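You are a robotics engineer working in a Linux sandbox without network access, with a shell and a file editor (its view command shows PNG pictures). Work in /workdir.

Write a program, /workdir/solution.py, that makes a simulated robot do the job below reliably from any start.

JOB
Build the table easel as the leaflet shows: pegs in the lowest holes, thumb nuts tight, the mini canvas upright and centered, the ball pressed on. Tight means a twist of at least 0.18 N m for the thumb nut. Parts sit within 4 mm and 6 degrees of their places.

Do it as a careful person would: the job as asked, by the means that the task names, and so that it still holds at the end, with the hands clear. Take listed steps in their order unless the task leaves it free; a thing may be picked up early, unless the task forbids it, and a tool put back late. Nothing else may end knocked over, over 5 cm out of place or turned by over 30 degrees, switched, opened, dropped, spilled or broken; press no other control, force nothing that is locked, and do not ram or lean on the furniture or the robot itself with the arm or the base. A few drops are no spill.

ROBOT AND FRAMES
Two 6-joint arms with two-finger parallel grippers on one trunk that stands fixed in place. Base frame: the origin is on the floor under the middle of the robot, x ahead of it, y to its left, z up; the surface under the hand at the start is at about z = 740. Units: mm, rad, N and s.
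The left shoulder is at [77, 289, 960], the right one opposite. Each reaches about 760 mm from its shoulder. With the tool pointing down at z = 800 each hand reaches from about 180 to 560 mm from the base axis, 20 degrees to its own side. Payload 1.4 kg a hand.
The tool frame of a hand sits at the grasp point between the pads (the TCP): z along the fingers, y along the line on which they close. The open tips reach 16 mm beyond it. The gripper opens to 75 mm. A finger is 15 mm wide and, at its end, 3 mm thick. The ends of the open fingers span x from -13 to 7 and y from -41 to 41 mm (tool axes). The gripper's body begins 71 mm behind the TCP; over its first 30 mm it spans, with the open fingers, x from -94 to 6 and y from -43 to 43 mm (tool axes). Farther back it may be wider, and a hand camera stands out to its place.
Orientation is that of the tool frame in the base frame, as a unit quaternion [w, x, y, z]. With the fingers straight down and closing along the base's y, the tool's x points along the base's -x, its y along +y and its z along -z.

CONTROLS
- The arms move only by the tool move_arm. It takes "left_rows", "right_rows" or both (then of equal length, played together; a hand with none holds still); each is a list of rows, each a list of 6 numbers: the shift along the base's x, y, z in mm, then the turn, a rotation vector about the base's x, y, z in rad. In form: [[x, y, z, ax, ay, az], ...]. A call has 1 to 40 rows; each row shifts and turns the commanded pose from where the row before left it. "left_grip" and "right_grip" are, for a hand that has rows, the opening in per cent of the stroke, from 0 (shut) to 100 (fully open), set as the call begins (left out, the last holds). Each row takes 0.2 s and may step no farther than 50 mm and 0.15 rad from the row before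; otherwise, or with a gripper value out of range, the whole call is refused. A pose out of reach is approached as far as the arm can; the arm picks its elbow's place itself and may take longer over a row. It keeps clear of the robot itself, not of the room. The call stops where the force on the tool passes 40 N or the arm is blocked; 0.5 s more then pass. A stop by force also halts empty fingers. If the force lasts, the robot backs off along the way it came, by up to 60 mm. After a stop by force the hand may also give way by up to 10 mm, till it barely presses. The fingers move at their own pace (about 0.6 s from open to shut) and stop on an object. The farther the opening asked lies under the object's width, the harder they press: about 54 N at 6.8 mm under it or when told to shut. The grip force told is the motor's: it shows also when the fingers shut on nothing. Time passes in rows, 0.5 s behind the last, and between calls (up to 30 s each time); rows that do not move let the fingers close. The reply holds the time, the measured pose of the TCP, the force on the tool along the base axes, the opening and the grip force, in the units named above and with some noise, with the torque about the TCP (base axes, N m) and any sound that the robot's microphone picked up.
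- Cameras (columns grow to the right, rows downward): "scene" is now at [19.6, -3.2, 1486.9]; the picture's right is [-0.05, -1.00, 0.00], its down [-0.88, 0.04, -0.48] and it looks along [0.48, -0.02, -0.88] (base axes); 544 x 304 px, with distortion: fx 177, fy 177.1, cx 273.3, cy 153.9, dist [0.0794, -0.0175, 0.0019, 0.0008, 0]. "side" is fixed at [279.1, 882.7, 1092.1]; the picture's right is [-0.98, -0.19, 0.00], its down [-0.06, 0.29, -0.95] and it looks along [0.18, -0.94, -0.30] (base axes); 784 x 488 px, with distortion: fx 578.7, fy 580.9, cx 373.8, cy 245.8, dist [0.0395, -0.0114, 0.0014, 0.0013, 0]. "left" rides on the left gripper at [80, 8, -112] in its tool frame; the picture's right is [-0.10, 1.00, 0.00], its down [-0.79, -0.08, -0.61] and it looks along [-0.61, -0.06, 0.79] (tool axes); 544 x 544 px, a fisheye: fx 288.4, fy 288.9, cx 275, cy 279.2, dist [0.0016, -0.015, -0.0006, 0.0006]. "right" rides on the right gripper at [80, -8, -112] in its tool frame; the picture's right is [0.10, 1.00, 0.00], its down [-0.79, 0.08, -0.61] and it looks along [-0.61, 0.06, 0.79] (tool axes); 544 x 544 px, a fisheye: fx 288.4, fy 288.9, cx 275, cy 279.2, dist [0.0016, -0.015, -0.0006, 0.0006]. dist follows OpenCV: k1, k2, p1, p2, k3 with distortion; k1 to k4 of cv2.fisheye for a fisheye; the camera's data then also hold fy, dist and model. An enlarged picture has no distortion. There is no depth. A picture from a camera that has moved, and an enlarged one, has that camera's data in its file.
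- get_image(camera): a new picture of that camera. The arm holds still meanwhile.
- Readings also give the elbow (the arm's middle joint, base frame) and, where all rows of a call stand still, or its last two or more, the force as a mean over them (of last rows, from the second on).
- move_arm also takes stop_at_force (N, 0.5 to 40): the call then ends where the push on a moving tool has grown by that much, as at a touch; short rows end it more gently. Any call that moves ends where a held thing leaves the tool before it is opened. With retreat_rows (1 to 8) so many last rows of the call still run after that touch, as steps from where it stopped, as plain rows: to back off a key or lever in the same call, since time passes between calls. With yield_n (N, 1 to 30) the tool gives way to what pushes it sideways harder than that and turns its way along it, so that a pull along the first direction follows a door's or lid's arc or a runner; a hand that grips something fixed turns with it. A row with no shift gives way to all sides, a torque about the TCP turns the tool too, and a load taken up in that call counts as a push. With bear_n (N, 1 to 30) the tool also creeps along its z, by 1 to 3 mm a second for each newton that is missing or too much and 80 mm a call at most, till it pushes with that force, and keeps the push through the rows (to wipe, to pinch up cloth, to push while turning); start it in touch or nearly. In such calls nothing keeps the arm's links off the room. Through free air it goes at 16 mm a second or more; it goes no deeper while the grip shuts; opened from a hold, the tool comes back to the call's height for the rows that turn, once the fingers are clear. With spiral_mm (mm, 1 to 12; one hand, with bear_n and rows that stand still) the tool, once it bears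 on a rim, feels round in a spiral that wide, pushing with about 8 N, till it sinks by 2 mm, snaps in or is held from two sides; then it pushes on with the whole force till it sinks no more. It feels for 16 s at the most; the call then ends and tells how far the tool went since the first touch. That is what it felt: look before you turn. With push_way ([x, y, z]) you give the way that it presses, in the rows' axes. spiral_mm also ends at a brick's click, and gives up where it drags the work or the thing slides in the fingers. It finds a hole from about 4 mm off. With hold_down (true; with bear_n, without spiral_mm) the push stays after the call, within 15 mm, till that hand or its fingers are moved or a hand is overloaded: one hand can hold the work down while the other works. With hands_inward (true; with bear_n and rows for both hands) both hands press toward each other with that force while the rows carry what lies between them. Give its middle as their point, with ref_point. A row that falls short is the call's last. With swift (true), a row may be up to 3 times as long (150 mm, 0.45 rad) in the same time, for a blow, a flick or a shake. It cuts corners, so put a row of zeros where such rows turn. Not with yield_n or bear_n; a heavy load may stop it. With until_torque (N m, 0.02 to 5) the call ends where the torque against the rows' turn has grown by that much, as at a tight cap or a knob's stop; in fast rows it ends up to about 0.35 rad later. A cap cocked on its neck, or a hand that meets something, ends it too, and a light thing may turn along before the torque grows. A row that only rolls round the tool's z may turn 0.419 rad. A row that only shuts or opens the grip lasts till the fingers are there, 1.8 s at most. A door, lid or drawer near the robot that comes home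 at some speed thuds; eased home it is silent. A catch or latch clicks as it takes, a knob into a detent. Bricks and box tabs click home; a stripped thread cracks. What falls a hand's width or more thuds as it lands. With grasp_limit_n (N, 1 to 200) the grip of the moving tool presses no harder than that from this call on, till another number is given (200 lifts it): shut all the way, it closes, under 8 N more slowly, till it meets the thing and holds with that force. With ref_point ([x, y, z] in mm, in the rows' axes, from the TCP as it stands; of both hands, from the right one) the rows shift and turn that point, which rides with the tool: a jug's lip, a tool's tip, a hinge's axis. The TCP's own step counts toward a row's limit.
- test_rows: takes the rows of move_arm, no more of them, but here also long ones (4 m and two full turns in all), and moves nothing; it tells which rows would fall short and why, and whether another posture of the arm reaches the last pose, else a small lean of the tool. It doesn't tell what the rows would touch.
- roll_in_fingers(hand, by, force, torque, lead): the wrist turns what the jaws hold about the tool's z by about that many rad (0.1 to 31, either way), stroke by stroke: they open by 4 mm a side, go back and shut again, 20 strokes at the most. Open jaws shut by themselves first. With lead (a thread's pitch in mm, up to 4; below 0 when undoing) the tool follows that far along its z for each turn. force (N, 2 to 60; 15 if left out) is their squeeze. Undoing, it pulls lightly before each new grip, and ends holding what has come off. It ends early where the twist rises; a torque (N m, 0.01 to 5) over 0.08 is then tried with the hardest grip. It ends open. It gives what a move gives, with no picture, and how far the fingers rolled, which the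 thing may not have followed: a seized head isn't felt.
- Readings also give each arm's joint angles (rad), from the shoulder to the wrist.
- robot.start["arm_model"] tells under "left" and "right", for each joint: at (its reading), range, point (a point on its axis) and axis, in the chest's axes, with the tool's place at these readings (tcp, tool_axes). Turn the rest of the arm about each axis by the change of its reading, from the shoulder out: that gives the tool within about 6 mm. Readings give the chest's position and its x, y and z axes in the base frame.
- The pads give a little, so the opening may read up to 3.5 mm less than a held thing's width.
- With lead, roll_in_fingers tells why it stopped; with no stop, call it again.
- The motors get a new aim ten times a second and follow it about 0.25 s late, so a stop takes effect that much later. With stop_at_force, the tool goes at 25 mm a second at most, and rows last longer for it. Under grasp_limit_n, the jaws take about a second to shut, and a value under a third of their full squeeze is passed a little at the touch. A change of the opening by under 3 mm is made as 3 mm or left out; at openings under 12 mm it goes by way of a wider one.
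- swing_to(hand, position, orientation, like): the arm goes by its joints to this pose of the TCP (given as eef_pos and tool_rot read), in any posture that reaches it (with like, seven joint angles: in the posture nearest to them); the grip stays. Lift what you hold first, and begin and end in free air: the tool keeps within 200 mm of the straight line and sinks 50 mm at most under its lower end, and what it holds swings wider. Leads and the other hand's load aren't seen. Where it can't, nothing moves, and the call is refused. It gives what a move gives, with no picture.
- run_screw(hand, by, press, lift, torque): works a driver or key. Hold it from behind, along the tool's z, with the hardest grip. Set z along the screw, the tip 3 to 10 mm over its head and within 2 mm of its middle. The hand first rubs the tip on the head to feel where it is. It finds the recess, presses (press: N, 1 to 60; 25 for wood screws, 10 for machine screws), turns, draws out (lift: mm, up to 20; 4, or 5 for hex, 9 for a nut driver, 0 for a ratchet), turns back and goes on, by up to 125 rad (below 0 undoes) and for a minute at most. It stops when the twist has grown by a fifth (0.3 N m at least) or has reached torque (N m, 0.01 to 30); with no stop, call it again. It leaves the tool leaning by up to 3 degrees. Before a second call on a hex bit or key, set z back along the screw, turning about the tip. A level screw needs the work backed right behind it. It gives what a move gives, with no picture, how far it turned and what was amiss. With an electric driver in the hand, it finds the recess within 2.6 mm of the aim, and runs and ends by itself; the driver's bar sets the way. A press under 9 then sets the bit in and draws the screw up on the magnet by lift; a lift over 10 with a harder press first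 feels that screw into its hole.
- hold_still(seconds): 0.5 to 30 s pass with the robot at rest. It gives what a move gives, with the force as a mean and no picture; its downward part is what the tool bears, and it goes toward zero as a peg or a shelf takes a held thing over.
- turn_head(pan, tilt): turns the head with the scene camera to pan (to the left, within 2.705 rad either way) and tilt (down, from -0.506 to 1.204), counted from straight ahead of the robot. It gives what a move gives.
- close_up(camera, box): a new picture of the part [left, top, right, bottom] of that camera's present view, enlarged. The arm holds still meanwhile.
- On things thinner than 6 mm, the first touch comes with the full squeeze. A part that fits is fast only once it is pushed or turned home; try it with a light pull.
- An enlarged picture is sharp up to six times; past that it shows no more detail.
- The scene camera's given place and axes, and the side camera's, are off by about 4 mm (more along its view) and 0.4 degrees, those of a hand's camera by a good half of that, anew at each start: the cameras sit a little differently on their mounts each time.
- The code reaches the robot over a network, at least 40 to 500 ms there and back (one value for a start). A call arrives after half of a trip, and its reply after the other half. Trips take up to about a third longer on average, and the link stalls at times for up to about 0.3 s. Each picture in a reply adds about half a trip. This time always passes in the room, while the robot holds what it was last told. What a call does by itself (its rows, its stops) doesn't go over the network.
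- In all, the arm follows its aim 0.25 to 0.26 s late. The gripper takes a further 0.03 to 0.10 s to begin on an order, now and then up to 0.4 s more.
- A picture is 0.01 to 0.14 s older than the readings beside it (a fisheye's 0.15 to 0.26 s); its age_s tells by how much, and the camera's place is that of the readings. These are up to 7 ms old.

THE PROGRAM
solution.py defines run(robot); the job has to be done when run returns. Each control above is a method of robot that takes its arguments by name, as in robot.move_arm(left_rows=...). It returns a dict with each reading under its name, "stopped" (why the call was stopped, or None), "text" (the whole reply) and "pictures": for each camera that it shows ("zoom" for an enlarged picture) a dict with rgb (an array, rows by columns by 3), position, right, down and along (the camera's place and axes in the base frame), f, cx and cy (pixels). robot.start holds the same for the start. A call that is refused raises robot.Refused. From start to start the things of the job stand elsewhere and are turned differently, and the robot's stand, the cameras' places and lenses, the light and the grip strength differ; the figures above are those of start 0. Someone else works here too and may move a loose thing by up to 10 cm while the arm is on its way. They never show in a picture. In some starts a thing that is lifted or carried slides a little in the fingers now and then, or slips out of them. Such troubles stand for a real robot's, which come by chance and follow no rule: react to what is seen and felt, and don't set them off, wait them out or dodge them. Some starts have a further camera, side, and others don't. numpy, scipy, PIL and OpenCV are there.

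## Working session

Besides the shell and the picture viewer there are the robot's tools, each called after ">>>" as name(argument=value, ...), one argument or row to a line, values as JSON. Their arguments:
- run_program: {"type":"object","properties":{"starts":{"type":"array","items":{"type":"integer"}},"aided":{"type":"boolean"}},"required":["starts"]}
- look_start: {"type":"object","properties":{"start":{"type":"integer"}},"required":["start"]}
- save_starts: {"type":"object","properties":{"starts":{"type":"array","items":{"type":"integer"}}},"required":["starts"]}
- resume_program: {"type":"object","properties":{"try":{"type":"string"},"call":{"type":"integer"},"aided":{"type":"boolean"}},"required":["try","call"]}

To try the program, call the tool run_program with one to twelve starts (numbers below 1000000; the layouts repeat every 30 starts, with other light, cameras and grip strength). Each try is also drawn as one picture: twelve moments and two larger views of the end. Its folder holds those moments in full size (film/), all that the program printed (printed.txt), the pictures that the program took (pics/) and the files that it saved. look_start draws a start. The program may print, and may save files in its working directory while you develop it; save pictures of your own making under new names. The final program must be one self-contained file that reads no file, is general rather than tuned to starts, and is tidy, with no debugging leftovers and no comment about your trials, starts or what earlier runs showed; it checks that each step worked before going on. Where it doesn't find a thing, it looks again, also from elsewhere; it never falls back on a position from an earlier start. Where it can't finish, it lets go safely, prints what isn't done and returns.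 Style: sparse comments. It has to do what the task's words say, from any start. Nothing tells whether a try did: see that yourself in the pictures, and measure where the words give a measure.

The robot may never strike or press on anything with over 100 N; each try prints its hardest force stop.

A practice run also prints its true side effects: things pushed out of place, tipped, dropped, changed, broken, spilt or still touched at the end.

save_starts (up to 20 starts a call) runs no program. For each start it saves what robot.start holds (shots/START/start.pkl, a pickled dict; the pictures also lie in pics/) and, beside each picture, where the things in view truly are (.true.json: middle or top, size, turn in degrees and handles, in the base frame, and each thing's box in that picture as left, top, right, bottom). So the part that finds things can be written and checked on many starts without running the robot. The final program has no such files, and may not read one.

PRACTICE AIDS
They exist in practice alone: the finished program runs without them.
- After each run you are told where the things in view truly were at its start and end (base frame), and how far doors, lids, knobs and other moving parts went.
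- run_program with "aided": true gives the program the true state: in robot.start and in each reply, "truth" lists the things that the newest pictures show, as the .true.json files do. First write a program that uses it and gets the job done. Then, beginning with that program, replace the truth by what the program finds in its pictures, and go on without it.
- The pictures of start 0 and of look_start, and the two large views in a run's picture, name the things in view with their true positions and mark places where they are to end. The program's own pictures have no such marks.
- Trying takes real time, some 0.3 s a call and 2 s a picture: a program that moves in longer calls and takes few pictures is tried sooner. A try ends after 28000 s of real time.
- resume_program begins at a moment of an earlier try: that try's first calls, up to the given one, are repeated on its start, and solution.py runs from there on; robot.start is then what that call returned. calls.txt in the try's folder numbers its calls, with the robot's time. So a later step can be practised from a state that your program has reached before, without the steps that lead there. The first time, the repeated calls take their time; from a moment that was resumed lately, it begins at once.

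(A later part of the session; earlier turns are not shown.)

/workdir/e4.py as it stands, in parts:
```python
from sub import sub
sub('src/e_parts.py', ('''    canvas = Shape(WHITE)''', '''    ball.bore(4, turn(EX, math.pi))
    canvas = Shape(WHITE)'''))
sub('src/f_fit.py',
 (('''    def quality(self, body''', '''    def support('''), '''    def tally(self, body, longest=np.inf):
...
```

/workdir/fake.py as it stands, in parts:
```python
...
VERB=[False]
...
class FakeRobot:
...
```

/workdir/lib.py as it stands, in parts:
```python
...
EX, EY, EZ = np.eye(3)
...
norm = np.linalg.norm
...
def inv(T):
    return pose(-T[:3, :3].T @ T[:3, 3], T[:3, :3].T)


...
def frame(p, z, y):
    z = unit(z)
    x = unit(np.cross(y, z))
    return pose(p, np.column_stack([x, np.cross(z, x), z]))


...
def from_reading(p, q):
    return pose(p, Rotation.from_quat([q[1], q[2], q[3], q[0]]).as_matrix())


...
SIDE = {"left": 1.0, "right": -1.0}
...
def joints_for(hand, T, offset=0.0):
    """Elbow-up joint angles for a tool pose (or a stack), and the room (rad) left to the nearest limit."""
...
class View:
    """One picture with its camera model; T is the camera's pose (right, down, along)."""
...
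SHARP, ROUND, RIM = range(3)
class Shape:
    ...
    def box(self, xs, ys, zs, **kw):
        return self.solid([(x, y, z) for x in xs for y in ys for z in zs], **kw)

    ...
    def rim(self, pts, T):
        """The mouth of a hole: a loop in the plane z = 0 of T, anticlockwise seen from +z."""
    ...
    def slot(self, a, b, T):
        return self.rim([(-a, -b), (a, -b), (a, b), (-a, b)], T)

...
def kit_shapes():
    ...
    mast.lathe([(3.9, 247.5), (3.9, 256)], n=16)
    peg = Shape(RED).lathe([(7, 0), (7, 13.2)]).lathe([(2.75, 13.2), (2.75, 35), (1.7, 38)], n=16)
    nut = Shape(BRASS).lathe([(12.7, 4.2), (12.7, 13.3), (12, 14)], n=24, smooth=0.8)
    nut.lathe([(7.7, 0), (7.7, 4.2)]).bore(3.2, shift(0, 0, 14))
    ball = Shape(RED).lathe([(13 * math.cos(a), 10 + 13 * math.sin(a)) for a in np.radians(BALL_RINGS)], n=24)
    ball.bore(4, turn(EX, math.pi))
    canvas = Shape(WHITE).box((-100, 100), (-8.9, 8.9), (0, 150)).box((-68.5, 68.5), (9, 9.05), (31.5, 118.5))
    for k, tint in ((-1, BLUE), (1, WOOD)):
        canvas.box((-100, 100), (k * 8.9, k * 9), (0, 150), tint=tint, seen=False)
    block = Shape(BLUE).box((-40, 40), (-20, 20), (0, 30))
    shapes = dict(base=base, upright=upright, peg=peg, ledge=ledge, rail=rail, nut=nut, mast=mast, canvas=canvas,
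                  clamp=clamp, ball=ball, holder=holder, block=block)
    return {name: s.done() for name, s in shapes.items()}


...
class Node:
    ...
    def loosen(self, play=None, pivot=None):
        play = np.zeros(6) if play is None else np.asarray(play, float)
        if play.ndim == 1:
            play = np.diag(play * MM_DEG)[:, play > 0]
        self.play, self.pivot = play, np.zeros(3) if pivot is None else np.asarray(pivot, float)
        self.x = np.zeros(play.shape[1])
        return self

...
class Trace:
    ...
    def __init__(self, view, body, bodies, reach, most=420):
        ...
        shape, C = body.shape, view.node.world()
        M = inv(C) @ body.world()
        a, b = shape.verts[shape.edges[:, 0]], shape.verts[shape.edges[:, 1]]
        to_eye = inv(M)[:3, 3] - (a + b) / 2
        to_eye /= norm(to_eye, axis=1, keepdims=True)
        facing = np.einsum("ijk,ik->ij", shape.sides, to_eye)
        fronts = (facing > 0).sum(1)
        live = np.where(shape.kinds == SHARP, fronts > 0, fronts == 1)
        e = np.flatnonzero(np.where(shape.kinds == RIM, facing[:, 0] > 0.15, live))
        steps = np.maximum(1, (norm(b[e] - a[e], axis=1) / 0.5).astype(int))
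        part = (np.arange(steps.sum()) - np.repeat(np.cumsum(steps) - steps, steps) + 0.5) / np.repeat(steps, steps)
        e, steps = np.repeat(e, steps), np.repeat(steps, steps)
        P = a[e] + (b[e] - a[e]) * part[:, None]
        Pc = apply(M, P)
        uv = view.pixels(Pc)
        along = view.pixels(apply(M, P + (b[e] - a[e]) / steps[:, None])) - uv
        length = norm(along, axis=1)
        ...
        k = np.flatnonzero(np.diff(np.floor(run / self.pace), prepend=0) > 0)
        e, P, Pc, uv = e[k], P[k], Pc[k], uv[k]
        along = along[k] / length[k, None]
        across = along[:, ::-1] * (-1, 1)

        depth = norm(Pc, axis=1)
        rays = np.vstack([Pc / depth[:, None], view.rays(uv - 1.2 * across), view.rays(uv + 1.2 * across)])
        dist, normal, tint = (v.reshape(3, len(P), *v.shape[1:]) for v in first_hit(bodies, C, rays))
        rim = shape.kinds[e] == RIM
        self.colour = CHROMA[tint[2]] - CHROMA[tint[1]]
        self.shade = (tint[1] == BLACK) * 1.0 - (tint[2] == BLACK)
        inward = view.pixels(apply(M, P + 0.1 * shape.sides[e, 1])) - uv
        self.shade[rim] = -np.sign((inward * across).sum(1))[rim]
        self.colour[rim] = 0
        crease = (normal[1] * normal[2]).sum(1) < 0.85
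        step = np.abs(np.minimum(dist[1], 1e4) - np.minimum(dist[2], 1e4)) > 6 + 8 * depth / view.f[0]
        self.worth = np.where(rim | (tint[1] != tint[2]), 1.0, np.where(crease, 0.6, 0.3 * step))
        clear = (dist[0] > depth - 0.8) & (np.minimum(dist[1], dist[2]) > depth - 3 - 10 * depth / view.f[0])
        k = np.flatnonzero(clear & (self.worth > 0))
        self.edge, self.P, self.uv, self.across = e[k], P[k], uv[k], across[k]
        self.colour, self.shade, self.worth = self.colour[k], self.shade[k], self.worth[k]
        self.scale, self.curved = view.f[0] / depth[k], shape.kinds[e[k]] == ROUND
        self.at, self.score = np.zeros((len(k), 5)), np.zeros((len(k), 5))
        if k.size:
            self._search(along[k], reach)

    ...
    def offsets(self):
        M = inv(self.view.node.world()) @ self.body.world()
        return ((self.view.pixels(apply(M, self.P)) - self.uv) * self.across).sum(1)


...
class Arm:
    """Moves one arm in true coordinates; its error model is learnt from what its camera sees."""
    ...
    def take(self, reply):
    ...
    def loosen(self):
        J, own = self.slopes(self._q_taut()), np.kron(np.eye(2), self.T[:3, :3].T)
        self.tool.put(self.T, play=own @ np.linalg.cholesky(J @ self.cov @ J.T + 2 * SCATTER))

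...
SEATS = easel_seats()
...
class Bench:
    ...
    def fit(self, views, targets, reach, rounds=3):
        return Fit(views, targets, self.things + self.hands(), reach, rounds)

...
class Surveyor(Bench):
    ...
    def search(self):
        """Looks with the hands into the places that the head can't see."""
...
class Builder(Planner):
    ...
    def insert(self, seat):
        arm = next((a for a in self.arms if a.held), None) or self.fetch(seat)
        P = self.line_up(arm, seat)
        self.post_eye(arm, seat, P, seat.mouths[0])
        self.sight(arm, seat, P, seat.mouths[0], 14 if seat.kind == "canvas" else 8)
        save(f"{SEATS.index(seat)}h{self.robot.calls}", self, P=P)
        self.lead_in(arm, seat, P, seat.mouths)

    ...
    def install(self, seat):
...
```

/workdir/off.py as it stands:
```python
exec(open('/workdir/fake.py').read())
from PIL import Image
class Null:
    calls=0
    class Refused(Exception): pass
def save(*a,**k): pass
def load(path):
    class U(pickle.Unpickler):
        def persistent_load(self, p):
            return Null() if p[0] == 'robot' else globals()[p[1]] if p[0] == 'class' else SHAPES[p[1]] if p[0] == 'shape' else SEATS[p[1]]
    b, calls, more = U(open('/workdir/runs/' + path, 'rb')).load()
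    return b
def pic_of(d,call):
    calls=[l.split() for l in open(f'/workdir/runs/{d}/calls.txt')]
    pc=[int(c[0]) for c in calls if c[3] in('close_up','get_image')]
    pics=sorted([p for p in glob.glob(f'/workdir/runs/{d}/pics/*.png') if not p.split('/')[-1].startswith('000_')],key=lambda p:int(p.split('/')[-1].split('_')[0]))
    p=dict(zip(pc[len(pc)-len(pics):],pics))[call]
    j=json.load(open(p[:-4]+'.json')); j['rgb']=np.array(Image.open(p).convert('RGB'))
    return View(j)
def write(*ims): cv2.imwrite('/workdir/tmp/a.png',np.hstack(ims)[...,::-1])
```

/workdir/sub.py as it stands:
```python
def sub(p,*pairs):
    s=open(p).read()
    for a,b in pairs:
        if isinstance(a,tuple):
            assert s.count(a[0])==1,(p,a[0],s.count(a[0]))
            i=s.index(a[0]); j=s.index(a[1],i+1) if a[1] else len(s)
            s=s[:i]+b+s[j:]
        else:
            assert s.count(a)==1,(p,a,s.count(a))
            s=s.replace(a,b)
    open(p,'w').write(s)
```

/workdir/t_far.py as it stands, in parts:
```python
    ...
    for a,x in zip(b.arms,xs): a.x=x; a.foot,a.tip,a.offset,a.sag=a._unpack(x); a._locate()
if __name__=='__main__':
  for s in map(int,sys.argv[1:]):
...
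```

View /workdir/tmp/a.png

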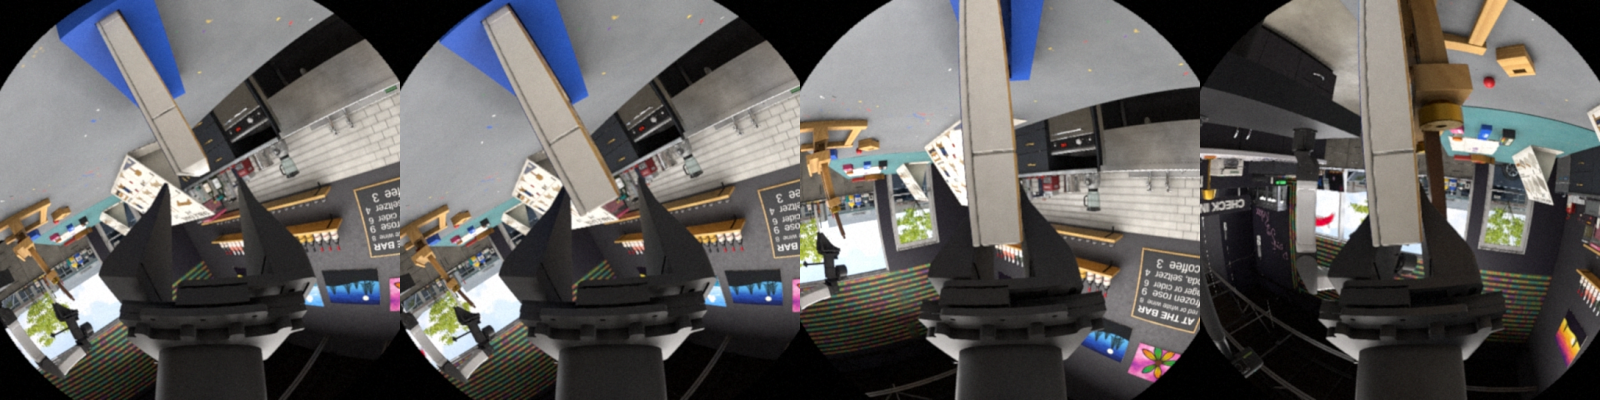

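```bash
cd /workdir && cat src/[a-y]_*.py > lib.py && cat > t_tmp.py <<'EOF'
exec(open('/workdir/off.py').read())
a=pic_of('061_start114',719).rgb[0:360,170:350]
b=pic_of('061_start114',712).rgb[0:360,100:330]
import re
calls=[l.split() for l in open('/workdir/runs/061_start118/calls.txt')]
print([c for c in calls[725:745]])
c=pic_of('061_start118',738).rgb[0:360,230:430]
write(*[cv2.resize(x,None,fx=2.4,fy=2.4,interpolation=cv2.INTER_CUBIC) for x in (a,b,c)])
EOF
python t_tmp.py; cat src/d_shape.py; cat fake.py; ls runs/*/state_9h* | wc -l
```

```text
[['726', '1618.1', 's', 'move_arm'], ['727', '1623.0', 's', 'move_arm'], ['728', '1624.8', 's', 'move_arm'], ['729', '1630.8', 's', 'move_arm'], ['730', '1632.7', 's', 'move_arm'], ['731', '1634.4', 's', 'move_arm'], ['732', '1634.5', 's', 'get_image'], ['733', '1643.6', 's', 'move_arm'], ['734', '1646.7', 's', 'move_arm'], ['735', '1647.0', 's', 'get_image'], ['736', '1658.3', 's', 'move_arm'], ['737', '1663.6', 's', 'move_arm'], ['738', '1663.8', 's', 'close_up'], ['739', '1664.1', 's', 'get_image'], ['740', '1666.2', 's', 'move_arm'], ['741', '1667.3', 's', 'move_arm'], ['742', '1668.4', 's', 'move_arm'], ['743', '1668.6', 's', 'close_up'], ['744', '1668.9', 's', 'get_image'], ['745', '1670.8', 's', 'move_arm']]


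# ---------------------------------------------------------------- shapes

GREY, WOOD, BROWN, RED, BRASS, BLUE, WHITE, STEEL, BLACK = range(9)
CHROMA = np.array([[0, 0], [.28, .12], [.23, .15], [.48, .5], [.4, .1], [-.42, -.12], [.02, .01], [0, 0], [0, 0]])
SHARP, ROUND, RIM = range(3)


class Shape:
    """Convex solids with the edges that a camera can see on them."""

    def __init__(self, tint):
        self.tint = tint
        self.verts, self.planes = np.zeros((0, 3)), np.zeros((0, 4))
        self.first, self.tints, self.hulls = [], [], []
        self.edges, self.sides, self.kinds = [], [], []

    def solid(self, pts, tint=None, T=np.eye(4), seen=True, smooth=0.7):
        pts = apply(T, pts)
        hull = ConvexHull(pts)
        eq, base = hull.equations, len(self.verts)
        for i, simplex in enumerate(hull.simplices):
            for k, j in enumerate(hull.neighbors[i]):
                cos = eq[i, :3] @ eq[j, :3]
                if j > i and cos < 0.99999 and seen:
                    self.edges.append(np.delete(simplex, k) + base)
                    self.sides.append([eq[i, :3], eq[j, :3]])
                    self.kinds.append(SHARP if cos < smooth else ROUND)
        self.first.append(len(self.planes))
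        self.tints.append(self.tint if tint is None else tint)
        self.hulls.append(pts)
        self.planes = np.vstack([self.planes, np.unique(eq.round(5), axis=0)])
        self.verts = np.vstack([self.verts, pts])
        return self

    def box(self, xs, ys, zs, **kw):
        return self.solid([(x, y, z) for x in xs for y in ys for z in zs], **kw)

    def bar(self, levels, **kw):
        """Rectangular sections (half width, half depth, z) joined along z."""
        return self.solid([(sx * a, sy * b, z) for a, b, z in levels for sx in (-1, 1) for sy in (-1, 1)], **kw)

    def lathe(self, levels, n=20, **kw):
        a = np.arange(n) * 2 * math.pi / n
        grow = 2 / (1 + math.cos(math.pi / n))
        return self.solid([(grow * r * math.cos(t), grow * r * math.sin(t), z) for r, z in levels for t in a], **kw)

    def rim(self, pts, T):
        """The mouth of a hole: a loop in the plane z = 0 of T, anticlockwise seen from +z."""
        base, n = len(self.verts), len(pts)
        pts = np.array([(x, y, 0.0) for x, y in pts])
        for i in range(n):
            inward = unit(np.cross(EZ, pts[(i + 1) % n] - pts[i]))
            self.edges.append(np.array([i, (i + 1) % n]) + base)
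            self.sides.append([T[:3, 2], T[:3, :3] @ inward])
            self.kinds.append(RIM)
        self.verts = np.vstack([self.verts, apply(T, pts)])
        return self

    def slot(self, a, b, T):
        return self.rim([(-a, -b), (a, -b), (a, b), (-a, b)], T)

    def bore(self, r, T):
        return self.rim([(r * math.cos(t), r * math.sin(t)) for t in np.arange(16) * math.pi / 8], T)

    def done(self):
        self.edges = np.array(self.edges, int).reshape(-1, 2)
        self.sides = np.array(self.sides, float).reshape(-1, 2, 3)
        self.kinds, self.tints = np.array(self.kinds, int), np.array(self.tints, int)
        self.low, self.high = self.verts.min(0), self.verts.max(0)
        self.centre = (self.low + self.high) / 2
        self.radius = norm(self.verts - self.centre, axis=1).max()
        return self

    def cast(self, origin, rays):
        """Distance, normal and tint where rays (own axes) first meet the shape."""
        n, d = self.planes[:, :3], self.planes[:, 3]
        den = rays @ n.T
        den[np.abs(den) < 1e-9] = 1e-9
        t = -(n @ origin + d) / den
        entry = np.where(den < 0, t, -np.inf)
        near = np.maximum.reduceat(entry, self.first, axis=1)
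        far = np.minimum.reduceat(np.where(den > 0, t, np.inf), self.first, axis=1)
        near = np.where((near < far) & (near > 0), near, np.inf)
        which = near.argmin(1)
        dist = near[np.arange(len(rays)), which]
        face = np.abs(entry - np.where(np.isfinite(dist), dist, 0)[:, None]).argmin(1)
        return dist, n[face], self.tints[which]

    def distance(self, pts):
        """A lower bound of the points' distance from the shape, negative inside."""
        d = pts @ self.planes[:, :3].T + self.planes[:, 3]
        return np.maximum.reduceat(d, self.first, axis=1).min(1)

    def cloud(self, step):
        """Points about `step` apart on the surface, corners first."""
        pts = [self.verts]
        for hull in self.hulls:
            for a, b, c in hull[ConvexHull(hull).simplices]:
                n = int(max(norm(a - b), norm(b - c), norm(c - a)) / step * 2) + 1
                u, v = (w[:, None] / n for w in np.triu_indices(n + 1))
                pts.append(a * u + b * (v - u) + c * (1 - v))
        pts = np.vstack(pts)
        pts = pts[self.distance(pts) > -0.1]
        tree, keep = cKDTree(pts), np.ones(len(pts), bool)
        for i in range(len(pts)):
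            if keep[i]:
                keep[tree.query_ball_point(pts[i], 0.7 * step)] = False
                keep[i] = True
        return pts[keep]
exec(open('/workdir/lib.py').read())
import pickle,glob,json,sys,time
_src=open('/workdir/dev_head.py').read(); exec(_src[_src.index('NAMES='):_src.index('def aided')])
np.set_printoptions(precision=2,suppress=True,linewidth=200)
def layout(s):
    out={}
    for k in range(s%30,150,30):
        for p in glob.glob(f'/workdir/shots/{k}/pics/*.true.json'):
            for t in json.load(open(p))['things']:
                if t['name'] in NAMES and not any(o['name']==t['name'] and norm(np.subtract(o['centre'],t['centre']))<8 for o in out.values()): out[len(out)]=t
    out=list(out.values())
    if not any(t['name']=='canvas holder' for t in out):
        c=[t for t in out if t['name']=='mini canvas'][0]; out.append(dict(name='canvas holder',centre=[*c['centre'][:2],755],yaw=c['yaw'],tilt=0,size=[220,70,30]))
    return out
VERB=[False]
def save(*a,**k): pass
def log(*a):
    if VERB[0]: print(*a)
def show(*a): pass
class FakeRobot:
    class Refused(Exception): pass
    def __init__(self,s):
        self.start=pickle.load(open(f'/workdir/shots/{s}/start.pkl','rb')); self.r={k:v for k,v in self.start.items() if k!='pictures'}; self.r['stopped']=None; self.r['text']=''
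        self.T={h:from_reading(self.start[h+'_eef_pos'],self.start[h+'_tool_rot']) for h in SIDE}; self.t=0
    def move_arm(self,**kw):
        for h in SIDE:
            for row in kw.get(h+'_rows',[]): self.T[h]=stepped(self.T[h],np.array(row)); self.t+=.2
            if h+'_grip' in kw: self.r[h+'_finger_gap']=kw[h+'_grip']*.75
            q=Rotation.from_matrix(self.T[h][:3,:3]).as_quat(); self.r[h+"_joint angles"]=np.insert(joints_for(h,self.T[h])[0],2,0); self.r[h+'_eef_pos']=self.T[h][:3,3]; self.r[h+'_tool_rot']=[q[3],*q[:3]]
        self.t+=.8
        return dict(self.r)
def fake(s,cls,seed=0):
    b=cls(FakeRobot(s)); rng=np.random.default_rng(seed*100+s)
    b.things=[new_thing(NAMES[t['name']],truth_pose(t),1,1) for t in layout(s)]
    x=b.of_kind('block')[0].T[0,3]+340; b.edge=x-435
    b.fixtures=[Node(np.eye(4),shape=Shape(WHITE).solid([(x+40+a,y,z) for y in (-400,300) for a,z in ((0,740),(150,1010),(250,740))]).done())]
    b.ends=[-470,700]
    for a in b.arms:
        a.x=np.clip(rng.normal(size=24),-1.6,1.6)*(seed>0); a.foot,a.tip,a.offset,a.sag=a._unpack(a.x); a._locate(); a.follow([PARKED+a.offset])
    return b
31
```

View /workdir/tmp/a.png

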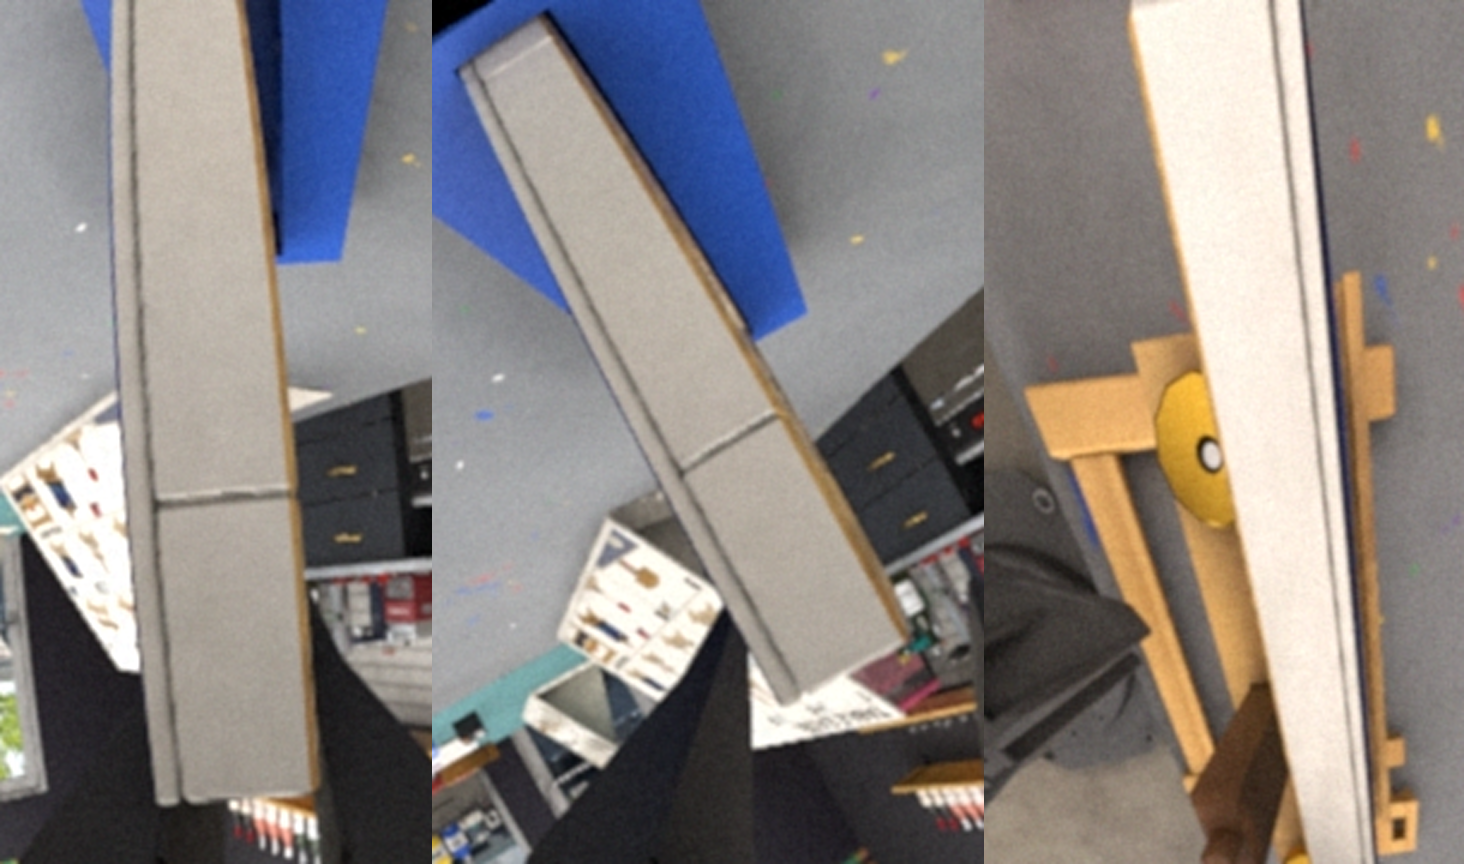

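```bash
cd /workdir && cat src/c_cam.py; cat runs/061_start114/pics/721_zoom.json | head -c 1200; echo; ls runs/061_start114/pics | head -12; ls runs/*/state_9h* | tr '\n' ' '; du -sh runs
```

```text
# ---------------------------------------------------------------- cameras

class View:
    """One picture with its camera model; T is the camera's pose (right, down, along)."""

    def __init__(self, pic):
        self.rgb = np.asarray(pic["rgb"], np.uint8)
        self.smooth = self.rgb.astype(np.float32)
        self.h, self.w = self.rgb.shape[:2]
        u, _, vt = np.linalg.svd(np.column_stack([pic["right"], pic["down"], pic["along"]]))
        self.T = pose(pic["position"], u @ vt)
        self.f = np.array([pic["f"], pic.get("fy", pic["f"])], float)
        self.c = np.array([pic["cx"], pic["cy"]], float)
        self.dist = np.asarray(pic["dist"], float) if "dist" in pic else None
        self.fisheye = pic.get("model") == "fisheye"

    def _bend(self, t):
        k, t2 = self.dist, t * t
        return t * (1 + t2 * (k[0] + t2 * (k[1] + t2 * (k[2] + t2 * k[3]))))

    def _warp(self, n):
        k = self.dist
        x, y = n[..., 0], n[..., 1]
        r2 = np.minimum(x * x + y * y, 5.0)
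        g = 1 + r2 * (k[0] + r2 * (k[1] + r2 * k[4]))
        return np.stack([x * g + 2 * k[2] * x * y + k[3] * (r2 + 2 * x * x),
                         y * g + k[2] * (r2 + 2 * y * y) + 2 * k[3] * x * y], -1)

    def pixels(self, P):
        """Pixels of points given in the camera's own axes."""
        P = np.asarray(P, float)
        if self.fisheye:
            r = np.maximum(np.hypot(P[..., 0], P[..., 1]), 1e-9)
            n = P[..., :2] * (self._bend(np.minimum(np.arctan2(r, P[..., 2]), 1.8)) / r)[..., None]
        else:
            n = P[..., :2] / np.maximum(P[..., 2:], 1e-3)
            if self.dist is not None:
                n = self._warp(n)
        return n * self.f + self.c

    def project(self, P):
        return self.pixels(apply(inv(self.T), P))

    def rays(self, uv):
        """Unit rays in the camera's own axes."""
        n = (np.asarray(uv, float) - self.c) / self.f
        if self.fisheye:
            r = np.maximum(np.hypot(n[..., 0], n[..., 1]), 1e-9)
            t = r.copy()
            for _ in range(8):
                t += r - self._bend(t)
            return np.concatenate([n * (np.sin(t) / r)[..., None], np.cos(t)[..., None]], -1)
        m = n.copy()
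        if self.dist is not None:
            for _ in range(15):
                m += n - self._warp(m)
        d = np.concatenate([m, np.ones_like(m[..., :1])], -1)
        return d / norm(d, axis=-1, keepdims=True)

    def box_around(self, P, least=50):
        """A square part of the picture that holds points (camera axes), if it is worth enlarging."""
        uv = np.clip(self.pixels(P), 0, (self.w, self.h))
        half = min(max(least, (uv.max(0) - uv.min(0)).max() / 2), min(self.w, self.h) / 2)
        middle = np.clip((uv.max(0) + uv.min(0)) / 2, half, (self.w - half, self.h - half))
        rays = self.rays(middle + half * np.array([(-1, -1), (-1, 1), (1, -1), (1, 1)]))
        if np.ptp(rays[:, :2] / rays[:, 2:], axis=0).max() < 2.2:
            return [int(v) for v in np.r_[middle - half, middle + half]]
        return None
{"position": [338.6, -23.6, 1071.1], "right": [0.2366, 0.9681, 0.0829], "down": [-0.5151, 0.0526, 0.8555], "along": [0.8238, -0.2451, 0.5111], "f": 203.7, "cx": 436.6, "cy": 436.6, "age_s": 0.188}
000_left.json
000_left.png
000_right.json
000_right.png
000_scene.json
000_scene.png
000_side.json
000_side.png
005_scene.json
005_scene.png
006_zoom.json
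006_zoom.png
runs/047_start12/state_9h603.pkl runs/047_start15/state_9h629.pkl runs/047_start17/state_9h636.pkl runs/047_start3/state_9h587.pkl runs/047_start30/state_9h647.pkl runs/047_start32/state_9h659.pkl runs/047_start36/state_9h651.pkl runs/047_start39/state_9h654.pkl runs/052_start43/state_9h593.pkl runs/052_start61/state_9h723.pkl runs/052_start62/state_9h650.pkl runs/052_start64/state_9h629.pkl runs/052_start66/state_9h682.pkl runs/052_start67/state_9h638.pkl runs/052_start69/state_9h652.pkl runs/052_start71/state_9h679.pkl runs/052_start73/state_9h637.pkl runs/052_start74/state_9h624.pkl runs/052_start76/state_9h670.pkl runs/052_start78/state_9h629.pkl runs/061_start113/state_9h649.pkl runs/061_start114/state_9h724.pkl runs/061_start118/state_9h739.pkl runs/061_start118/state_9h916.pkl runs/061_start121/state_9h830.pkl runs/061_start82/state_9h664.pkl runs/061_start83/state_9h656.pkl runs/061_start84/state_9h702.pkl runs/061_start88/state_9h704.pkl runs/061_start91/state_9h661.pkl runs/061_start92/state_9h627.pkl 26G	runs
```

```bash
cd /workdir && cp -r src old/src_061 && cat > t_replay.py <<'EOF'
exec(open('/workdir/off.py').read())
import re
class Stop(Exception): pass
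def replay(d, tag, until):
    b = load(f'{d}/state_{tag}.pkl')
    text = open(f'/workdir/runs/{d}/log.txt').read()
    c0 = int(re.search(rf'SAVED {tag} call (\d+)', text).group(1))
    calls = [l.split() for l in open(f'/workdir/runs/{d}/calls.txt')]
    pcs = [int(c[0]) for c in calls if c[3] in ('close_up', 'get_image') and c0 < int(c[0]) <= until]
    r = FakeRobot(0)
    r.calls = 0
    for a in b.arms:
        r.T[a.hand] = a.aim; r.r[a.hand + '_finger_gap'] = a.gap; a.robot = r
    b.robot = r
    start = {h: View({**json.load(open(f'/workdir/runs/{d}/pics/000_{h}.json')), 'rgb': np.zeros((544, 544, 3))}).T for h in SIDE}
    move = r.move_arm
    def move_arm(**kw):
        out = move(**kw)
        for h in SIDE:
            if out[h + '_finger_gap'] < 5: out[h + '_finger_gap'] = r.r[h + '_finger_gap'] = 17.4
        return out
    r.move_arm = move_arm
    def snap(arm, points=None):
        if not pcs: raise Stop
        view = pic_of(d, pcs.pop(0))
        sign = 1 if arm.hand == 'left' else -1
        read = view.T @ inv(NOMINAL[arm.hand])
        q = Rotation.from_matrix(read[:3, :3]).as_quat()
        r.T[arm.hand] = arm.aim = read
        r.r[arm.hand + '_eef_pos'] = read[:3, 3]; r.r[arm.hand + '_tool_rot'] = [q[3], *q[:3]]
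        r.r[arm.hand + '_joint angles'] = np.insert(joints_for(arm.hand, read)[0], 2, 0)
        arm.take(dict(r.r))
        view.node = arm.lens; arm.loosen()
        return view
    Arm.snap = snap
    return b
s0 = pickle.load(open('/workdir/shots/0/start.pkl', 'rb'))
NOMINAL = {h: inv(from_reading(s0[h + '_eef_pos'], s0[h + '_tool_rot'])) @ View(s0['pictures'][h]).T for h in SIDE}
def overlay(fit, views, name):
    ims = []
    for view in views:
        im = view.rgb.copy()
        for t in fit.traces:
            if t.view is not view: continue
            for p, h in zip(t.uv + t.offsets()[:, None] * t.across, t.hit):
                cv2.circle(im, tuple(int(round(c * 16)) for c in p), 12, (0, 255, 0) if h > .3 else (255, 0, 255), -1, cv2.LINE_AA, 4)
        ims.append(cv2.resize(im, (544, 544)))
    cv2.imwrite(name, np.hstack(ims)[..., ::-1])
if __name__ == '__main__':
    VERB[0] = True
    def log(*a):
        if a[0] in ('look', 'hold', ' sight', '   watch', ' seated', '   rivals', '   sideways'): print(*[str(x)[:64] for x in a[:5 if a[0] != '   watch' else 4]])
    for d in sys.argv[2:]:
        n = [0]
        def show(fit, views):
            n[0] += 1; overlay(fit, views, f'/workdir/tmp/r_{d[-3:]}_{n[0]}.jpg')
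        first = sorted(glob.glob(f'/workdir/runs/{d}/state_9h*'))[0]
        print('==', d, re.findall(r'canvas\[.*?\]', open(f'/workdir/runs/{d}/log.txt').read())[-1:])
        b = replay(d, '9', int(re.findall(r'9h(\d+)', first)[0]) + int(sys.argv[1]))
        b.__dict__.setdefault('aligned', True)
        try: b.install(SEATS[9])
        except (Stop, Trouble) as e: print('  end', e)
EOF
for d in runs/0{47,52,61}_*; do echo -n "$d $(ls $d/pics 2>/dev/null | wc -l); "; done; echo; time python t_replay.py 0 061_start114 061_start118 061_start84
```

```text
runs/047_start12 582; runs/047_start15 618; runs/047_start17 616; runs/047_start3 568; runs/047_start30 688; runs/047_start32 646; runs/047_start34 60; runs/047_start36 670; runs/047_start39 636; runs/047_start40 76; runs/047_start5 172; runs/047_start8 76; runs/052_start43 590; runs/052_start61 766; runs/052_start62 644; runs/052_start64 620; runs/052_start66 722; runs/052_start67 640; runs/052_start69 654; runs/052_start71 674; runs/052_start73 636; runs/052_start74 632; runs/052_start76 660; runs/052_start78 686; runs/061_start113 668; runs/061_start114 742; runs/061_start118 906; runs/061_start121 932; runs/061_start82 646; runs/061_start83 690; runs/061_start84 692; runs/061_start88 704; runs/061_start91 744; runs/061_start92 664; 
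== 061_start114 ['canvas[-21,2,-1]']
look canvas 0.81 [0.99] [ 3.64 -0.17  0.    0.    0.   -0.03]
look canvas 0.91 [1.22] [ 2.47 -0.01  0.    0.    0.    0.82]
hold canvas 0.83 [ 4.14  0.09 -1.36  0.02 -0.14 -0.74] 17.4
hold canvas 0.83 [ 3.25  0.1   1.12 -0.02 -0.11 -1.03] 17.4
   watch canvas 0.47 [('canvas', 0.65), ('base', 0.87), ('upright', 0.91), ('upright'
 sight [ 6.88  2.66 19.36  0.18  0.9   1.11] at 8 [-0.5  0.9 -0.5]
  end 
== 061_start118 ['canvas[-4,3,-1]']
look canvas 0.96 [1.16] [2.26 1.68 0.   0.   0.   0.04]
look canvas 0.98 [1.35] [-0.98  0.26  0.    0.    0.    0.21]
hold canvas 0.95 [ 1.42  0.02 -6.36 -0.34  0.55 -0.03] 17.4
hold canvas 0.81 [ 0.83  0.23 -0.49 -0.35 -0.59 -0.15] 17.4
   watch canvas 0.76 [('canvas', 0.75), ('base', 0.92), ('upright', 0.91), ('upright'
 sight [-8.02  0.74 28.22 -1.27  0.28 -0.3 ] at 8 [-0.5  0.9 -0.5]
  end 
== 061_start84 ['canvas[-1,3,-1]']
look canvas 0.88 [0.98] [ 3.31 -3.9   0.    0.    0.   -0.27]
look canvas 0.93 [1.27] [2.21 0.11 0.   0.   0.   0.45]
hold canvas 0.87 [-1.05 -0.07  0.5  -0.21 -0.24  0.65] 17.4
hold canvas 0.91 [-0.3  -0.06 -0.12 -0.23 -0.23  0.62] 17.4
   watch canvas 0.75 [('canvas', 0.8), ('base', 0.87), ('upright', 0.91), ('upright',
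 sight [-6.17  1.19 17.91 -0.03  0.84 -0.09] at 8 [-0.5  0.9 -0.5]
  end 
real	0m10.714s
user	0m14.043s
sys	0m0.174s
```

```bash
cd /workdir && R=$(ls -d runs/061_* runs/052_start{43,61,62,64,66,67,69,71,73,74,76,78} | sed 's#runs/##'); python t_replay.py 0 $R > tmp/rep0.txt 2>&1; python - <<'EOF'
from sub import sub
sub('src/d_shape.py',
 ("SHARP, ROUND, RIM = range(3)", "SHARP, ROUND, RIM, SEAM = range(4)"),
 ("    def rim(self, pts, T):", "    def rim(self, pts, T, kind=RIM):"),
 ("            self.kinds.append(RIM)", "            self.kinds.append(kind)"),
 ("""    def slot(self, a, b, T):
        return self.rim([(-a, -b), (a, -b), (a, b), (-a, b)], T)
""", """    def slot(self, a, b, T, kind=RIM):
        return self.rim([(-a, -b), (a, -b), (a, b), (-a, b)], T, kind)

    def seam(self, a, b, normal):
        \"\"\"A fine dark line on a face; it only shows from near by.\"\"\"
        along = np.subtract(b, a)
        return self.slot(0.35, norm(along) / 2, frame(np.add(a, b) / 2, normal, along), SEAM)
"""))
sub('src/e_parts.py',
 ("""        canvas.box((-100, 100), (k * 8.9, k * 9), (0, 150), tint=tint, seen=False)
""", """        canvas.box((-100, 100), (k * 8.9, k * 9), (0, 150), tint=tint, seen=False)
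        canvas.seam((-100, -6, 75 + k * 75), (100, -6, 75 + k * 75), k * EZ)
        canvas.seam((k * 100, -6, 0), (k * 100, -6, 150), k * EX)
        for z in (31.5, 118.5):
            canvas.seam((k * 100, -6, z), (k * 100, 8.9, z), k * EX)
"""))
sub('src/f_fit.py',
 ("np.where(shape.kinds == RIM, facing[:, 0] > 0.15, live)", "np.where(shape.kinds >= RIM, facing[:, 0] > 0.15, live)"),
 ("        rim = shape.kinds[e] == RIM\n", "        rim = shape.kinds[e] >= RIM\n"),
 ("        clear = (dist[0] > depth - 0.8) &", "        self.worth[(shape.kinds[e] == SEAM) & (view.f[0] / depth < 1.5)] = 0\n        clear = (dist[0] > depth - 0.8) &"))
EOF
grep -n "def frame" -A8 src/a_geom.py; cat src/[a-y]_*.py > lib.py; python t_replay.py 0 $R > tmp/rep1.txt 2>&1; paste <(cut -c1-66 tmp/rep0.txt | awk '{printf "%-68s\n",$0}') <(cut -c1-66 tmp/rep1.txt) | grep -v "^  end" | head -70
```

```text
63:def frame(p, z, y):
64-    z = unit(z)
65-    x = unit(np.cross(y, z))
66-    return pose(p, np.column_stack([x, np.cross(z, x), z]))
67-
68-
69-def gap_between(A, B):
70-    """Shift and turn (base axes) that take pose A to pose B."""
71-    turned = B[..., :3, :3] @ np.swapaxes(A[..., :3, :3], -1, -2)
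== 052_start43 ['canvas[-1,3,-1]']                                  	== 052_start43 ['canvas[-1,3,-1]']
look canvas 0.92 [1.11] [-1.23  3.15  0.    0.    0.   -0.03]       	look canvas 0.74 [0.92] [-0.73  3.14  0.    0.    0.   -0.16]
look canvas 0.92 [1.08] [-1.31 -0.24  0.    0.    0.    0.11]       	look canvas 0.73 [0.83] [-1.42 -0.28  0.    0.    0.    0.16]
hold canvas 0.84 [ 0.56  0.14 -5.87 -0.29 -0.31  0.01] 17.4         	hold canvas 0.81 [ 0.78  0.09 -5.83 -0.31 -0.28 -0.01] 17.4
hold canvas 0.71 [ 1.53  0.53 -0.75 -0.36 -0.62 -0.16] 17.4         	hold canvas 0.84 [ 1.63  0.38 -0.43 -0.34 -0.48 -0.1 ] 17.4
   watch canvas 0.89 [('canvas', 0.9), ('base', 0.77), ('upright',  	   watch canvas 0.85 [('canvas', 0.87), ('base', 0.77), ('upright'
 sight [ 7.76 -0.25 23.33 -0.51 -0.54 -0.96] at 8 [-0.5  0.9 -0.5]  	 sight [ 7.58  0.13 23.45 -0.39 -0.64 -0.72] at 8 [-0.5  0.9 -0.5]
== 052_start61 ['canvas[0,3,-1]']                                   	== 052_start61 ['canvas[0,3,-1]']
look canvas 0.94 [1.19] [-4.53  2.44  0.    0.    0.    0.43]       	look canvas 0.7 [0.91] [-4.03  2.4   0.    0.    0.    0.37]
look canvas 0.92 [1.1] [-0.45 -0.01  0.    0.    0.    0.39]        	look canvas 0.7 [0.79] [-0.75  0.08  0.    0.    0.    0.39]
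hold canvas 0.82 [-4.58  0.08 -2.15 -0.32 -1.88 -0.21] 17.4         	hold canvas 0.8 [-3.33 -0.06 -5.19 -0.15 -0.56 -0.29] 17.4
hold canvas 0.9 [ 1.72  0.05 -3.51 -0.18  1.65 -0.14] 17.4          	hold canvas 0.79 [ 0.74  0.06 -0.25 -0.16  0.3  -0.22] 17.4
   watch canvas 0.85 [('canvas', 0.85), ('base', 0.89), ('upright'  	   watch canvas 0.84 [('canvas', 0.84), ('base', 0.88), ('upright'
 sight [ 3.61  3.56 23.91  0.72  0.76  0.06] at 8 [-0.5  0.9 -0.5]  	 sight [ 3.53  3.83 24.01  0.76  0.66  0.21] at 8 [-0.5  0.9 -0.5]
== 052_start62 ['canvas[0,4,-1]']                                   	== 052_start62 ['canvas[0,4,-1]']
look canvas 0.97 [1.28] [-3.7 -0.1  0.   0.   0.   0.1]             	look canvas 0.56 [0.88] [-3.59 -0.1   0.    0.    0.    0.11]
look canvas 0.97 [1.19] [-0.8  -0.01  0.    0.    0.    0.23]       	look canvas 0.55 [0.73] [-0.82 -0.02  0.    0.    0.    0.22]
hold canvas 0.92 [-2.06 -0.08 -5.99 -0.35 -0.51  0.1 ] 17.4         	  end the canvas isn't where it was
hold canvas 0.88 [-0.01  0.34 -0.72 -0.41  0.59 -0.17] 17.4         	== 052_start64 ['canvas[-1,3,-1]']
   watch canvas 0.89 [('canvas', 0.89), ('base', 0.85), ('upright'  	look canvas 0.85 [0.99] [-4.35  2.15  0.    0.    0.    0.03]
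 sight [ 5.62  2.21 26.75  0.18  0.21 -0.3 ] at 8 [-0.5  0.9 -0.5]  	look canvas 0.87 [1.12] [ 1.06  0.08  0.    0.    0.   -0.15]
== 052_start64 ['canvas[-1,3,-1]']                                  	hold canvas 0.75 [-1.24 -0.02 -2.35 -0.43 -1.86  0.32] 17.4
look canvas 0.98 [1.37] [-4.65  2.09  0.    0.    0.    0.05]       	   watch canvas 0.81 [('canvas', 0.85), ('base', 0.86), ('upright'
look canvas 0.94 [1.31] [ 0.52 -0.15  0.    0.    0.    0.06]       	 sight [ 7.11 -1.34 24.42  0.47  0.21 -0.6 ] at 8 [-0.5  0.9 -0.5]
hold canvas 0.87 [-0.03  0.02 -0.06 -0.38 -1.58  0.19] 17.4         	  end 
hold canvas 0.82 [-1.13  0.02 -1.62 -0.32 -1.64  0.22] 17.4         	== 052_start66 ['canvas[-2,3,-1]']
   watch canvas 0.88 [('canvas', 0.9), ('base', 0.86), ('upright',  	look canvas 0.75 [1.09] [-1.92  1.74  0.    0.    0.   -0.02]
 sight [ 7.11 -1.39 24.41  0.45  0.23 -0.59] at 8 [-0.5  0.9 -0.5]  	look canvas 0.79 [0.9] [ 1.79  0.4   0.    0.    0.   -0.21]
== 052_start66 ['canvas[-2,3,-1]']                                  	hold canvas 0.92 [ 0.04  0.11 -0.7  -0.11  0.03 -0.1 ] 17.4
look canvas 0.97 [1.32] [-1.89  1.61  0.    0.    0.   -0.  ]       	   watch canvas 0.47 [('canvas', 0.7), ('base', 0.75), ('upright',
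look canvas 0.93 [1.03] [ 1.89  0.48  0.    0.    0.   -0.15]       	 sight [ 0.06 -0.85 25.47 -0.4   1.    0.85] at 8 [-0.5  0.9 -0.5]
hold canvas 0.97 [-0.11  0.02 -4.65 -0.33  1.33 -0.06] 17.4         	  end 
hold canvas 0.92 [-0.    0.13 -0.78 -0.29 -0.01 -0.06] 17.4         	== 052_start67 ['canvas[1,3,-1]']
   watch canvas 0.64 [('canvas', 0.72), ('base', 0.75), ('upright'  	look canvas 0.9 [1.15] [-5.02 -0.69  0.    0.    0.    0.3 ]
 sight [ 1.43  0.14 28.1   0.19 -0.37  0.77] at 8 [-0.5  0.9 -0.5]  	look canvas 0.89 [1.18] [ 0.42 -0.06  0.    0.    0.    0.09]
== 052_start67 ['canvas[1,3,-1]']                                   	hold canvas 0.85 [-0.18  0.34 -0.55  0.19 -0.44 -0.11] 17.4
look canvas 0.9 [1.13] [-5.16 -0.71  0.    0.    0.    0.33]        	   watch canvas 0.13 [('canvas', 0.47), ('base', 0.54), ('upright'
look canvas 0.81 [0.94] [0.84 0.13 0.   0.   0.   0.02]             	  end 
hold canvas 0.91 [-2.94  0.13  1.97  0.39 -0.62  0.14] 17.4         	== 052_start69 ['canvas[1,3,-1]']
hold canvas 0.91 [-0.2   0.34 -1.54  0.18 -2.07 -0.03] 17.4         	look canvas 0.84 [1.13] [-5.59  0.05  0.    0.    0.    1.45]
hold canvas 0.75 [-0.66 -0.03 -2.04  0.06  0.1   0.35] 17.4         	look canvas 0.83 [1.13] [-1.1  -0.14  0.    0.    0.    0.9 ]
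   watch canvas 0.82 [('canvas', 0.82), ('base', 0.86), ('upright'  	hold canvas 0.88 [-0.17 -0.15  1.33  0.33 -0.11 -0.4 ] 17.4
 sight [ 2.27  2.04 27.48  0.16  1.79 -0.57] at 8 [-0.5  0.9 -0.5]  	hold canvas 0.8 [ 0.49  0.01 -0.98 -0.02 -1.96 -0.3 ] 17.4
== 052_start69 ['canvas[1,3,-1]']                                   	   watch canvas 0.25 [('canvas', 0.51), ('base', 0.5), ('upright',
look canvas 0.93 [1.2] [-6.37  0.94  0.    0.    0.    0.95]        	  end 
look canvas 0.84 [1.15] [-2.12 -0.04  0.    0.    0.    0.45]       	== 052_start71 ['canvas[0,2,-1]']
hold canvas 0.88 [-1.14 -0.09  2.25  0.34  0.3  -0.41] 17.4         	look canvas 0.82 [1.04] [-3.68  1.7   0.    0.    0.    0.13]
hold canvas 0.8 [ 1.13 -0.01 -1.31  0.05 -1.96 -0.19] 17.4          	look canvas 0.84 [1.08] [-0.1   0.12  0.    0.    0.   -0.06]
hold canvas 0.93 [ 0.76 -0.06 -2.13 -0.49 -2.95 -0.34] 17.4         	hold canvas 0.84 [ 0.62 -0.05  1.31  0.37  0.13 -0.15] 17.4
hold canvas 0.9 [ 0.58 -0.04  0.96 -0.12  2.14 -0.42] 17.4          	hold canvas 0.81 [-1.33  0.28 -0.53  0.21 -2.15 -0.32] 17.4
   watch canvas 0.91 [('canvas', 0.92), ('base', 0.87), ('upright'  	   watch canvas 0.81 [('canvas', 0.83), ('base', 0.8), ('upright',
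 sight [-5.04  5.32 29.08  0.91  1.79 -0.6 ] at 8 [-0.5  0.9 -0.5]  	 sight [ 0.53  3.53 27.9   0.04  2.08 -0.09] at 8 [-0.5  0.9 -0.5]
== 052_start71 ['canvas[0,2,-1]']                                   	== 052_start73 ['canvas[1,3,-1]']
look canvas 0.87 [1.06] [-5.16  1.84  0.    0.    0.    0.18]       	look canvas 0.84 [1.08] [-1.16  3.43  0.    0.    0.   -0.29]
look canvas 0.9 [1.17] [ 0.62  0.06  0.    0.    0.   -0.09]        	look canvas 0.79 [0.87] [-3.18 -0.98  0.    0.    0.    0.34]
hold canvas 0.9 [-0.36 -0.05  2.18  0.35 -0.28 -0.06] 17.4          	hold canvas 0.77 [-0.23  0.07 -3.81 -0.3  -1.91 -0.16] 17.4
hold canvas 0.9 [-1.    0.1  -1.59  0.13 -2.07 -0.05] 17.4          	hold canvas 0.79 [ 0.25  0.11 -3.88 -0.19  1.58 -0.2 ] 17.4
hold canvas 0.88 [-0.07  0.09 -0.07  0.09 -0.08 -0.04] 17.4         	   watch canvas 0.87 [('canvas', 0.88), ('base', 0.87), ('upright'
   watch canvas 0.87 [('canvas', 0.89), ('base', 0.91), ('upright'  	 sight [ 2.39 -0.87 20.86  0.23  1.24 -0.06] at 8 [-0.5  0.9 -0.5]
 sight [ 2.31  1.76 28.46  0.55  1.68 -0.11] at 8 [-0.5  0.9 -0.5]  	  end 
== 052_start73 ['canvas[1,3,-1]']                                   	look canvas 0.87 [1.01] [-4.55  0.88  0.    0.    0.    0.29]
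look canvas 0.94 [1.21] [-1.56  3.43  0.    0.    0.   -0.16]       	look canvas 0.85 [1.06] [-0.1  -0.08  0.    0.    0.    0.03]
look canvas 0.91 [1.07] [-3.17 -0.96  0.    0.    0.    0.3 ]       	hold canvas 0.85 [-2.21  0.59 -0.73  0.09 -1.1   0.02] 17.4
hold canvas 0.82 [-1.01  0.35 -2.56 -0.42 -2.46 -0.23] 17.4         	hold canvas 0.84 [2.58 0.34 2.92 0.15 0.86 0.2 ] 17.4
hold canvas 0.73 [ 0.37  0.66  0.95 -0.22  1.91 -0.52] 17.4         	   watch canvas 0.84 [('canvas', 0.85), ('base', 0.89), ('upright'
hold canvas 0.75 [-0.03  0.7   0.7  -0.22 -0.31 -0.55] 17.4         	 sight [ 6.69 -1.54 23.43 -0.31 -1.19 -0.16] at 8 [-0.5  0.9 -0.5]
== 052_start74 ['canvas[0,3,-1]']                                   	== 052_start76 ['canvas[0,3,-1]']
look canvas 0.84 [0.92] [-5.02  0.98  0.    0.    0.    0.28]       	look canvas 0.7 [0.93] [-1.69  0.34  0.    0.    0.   -0.2 ]
look canvas 0.79 [0.84] [ 0.39 -0.03  0.    0.    0.   -0.01]       	look canvas 0.68 [0.79] [-2.79 -0.92  0.    0.    0.    0.44]
hold canvas 0.93 [-1.7   0.12  2.88  0.29  0.37  0.38] 17.4         	hold canvas 0.78 [-1.22  0.06 -3.33 -0.23 -0.48 -0.36] 17.4
```

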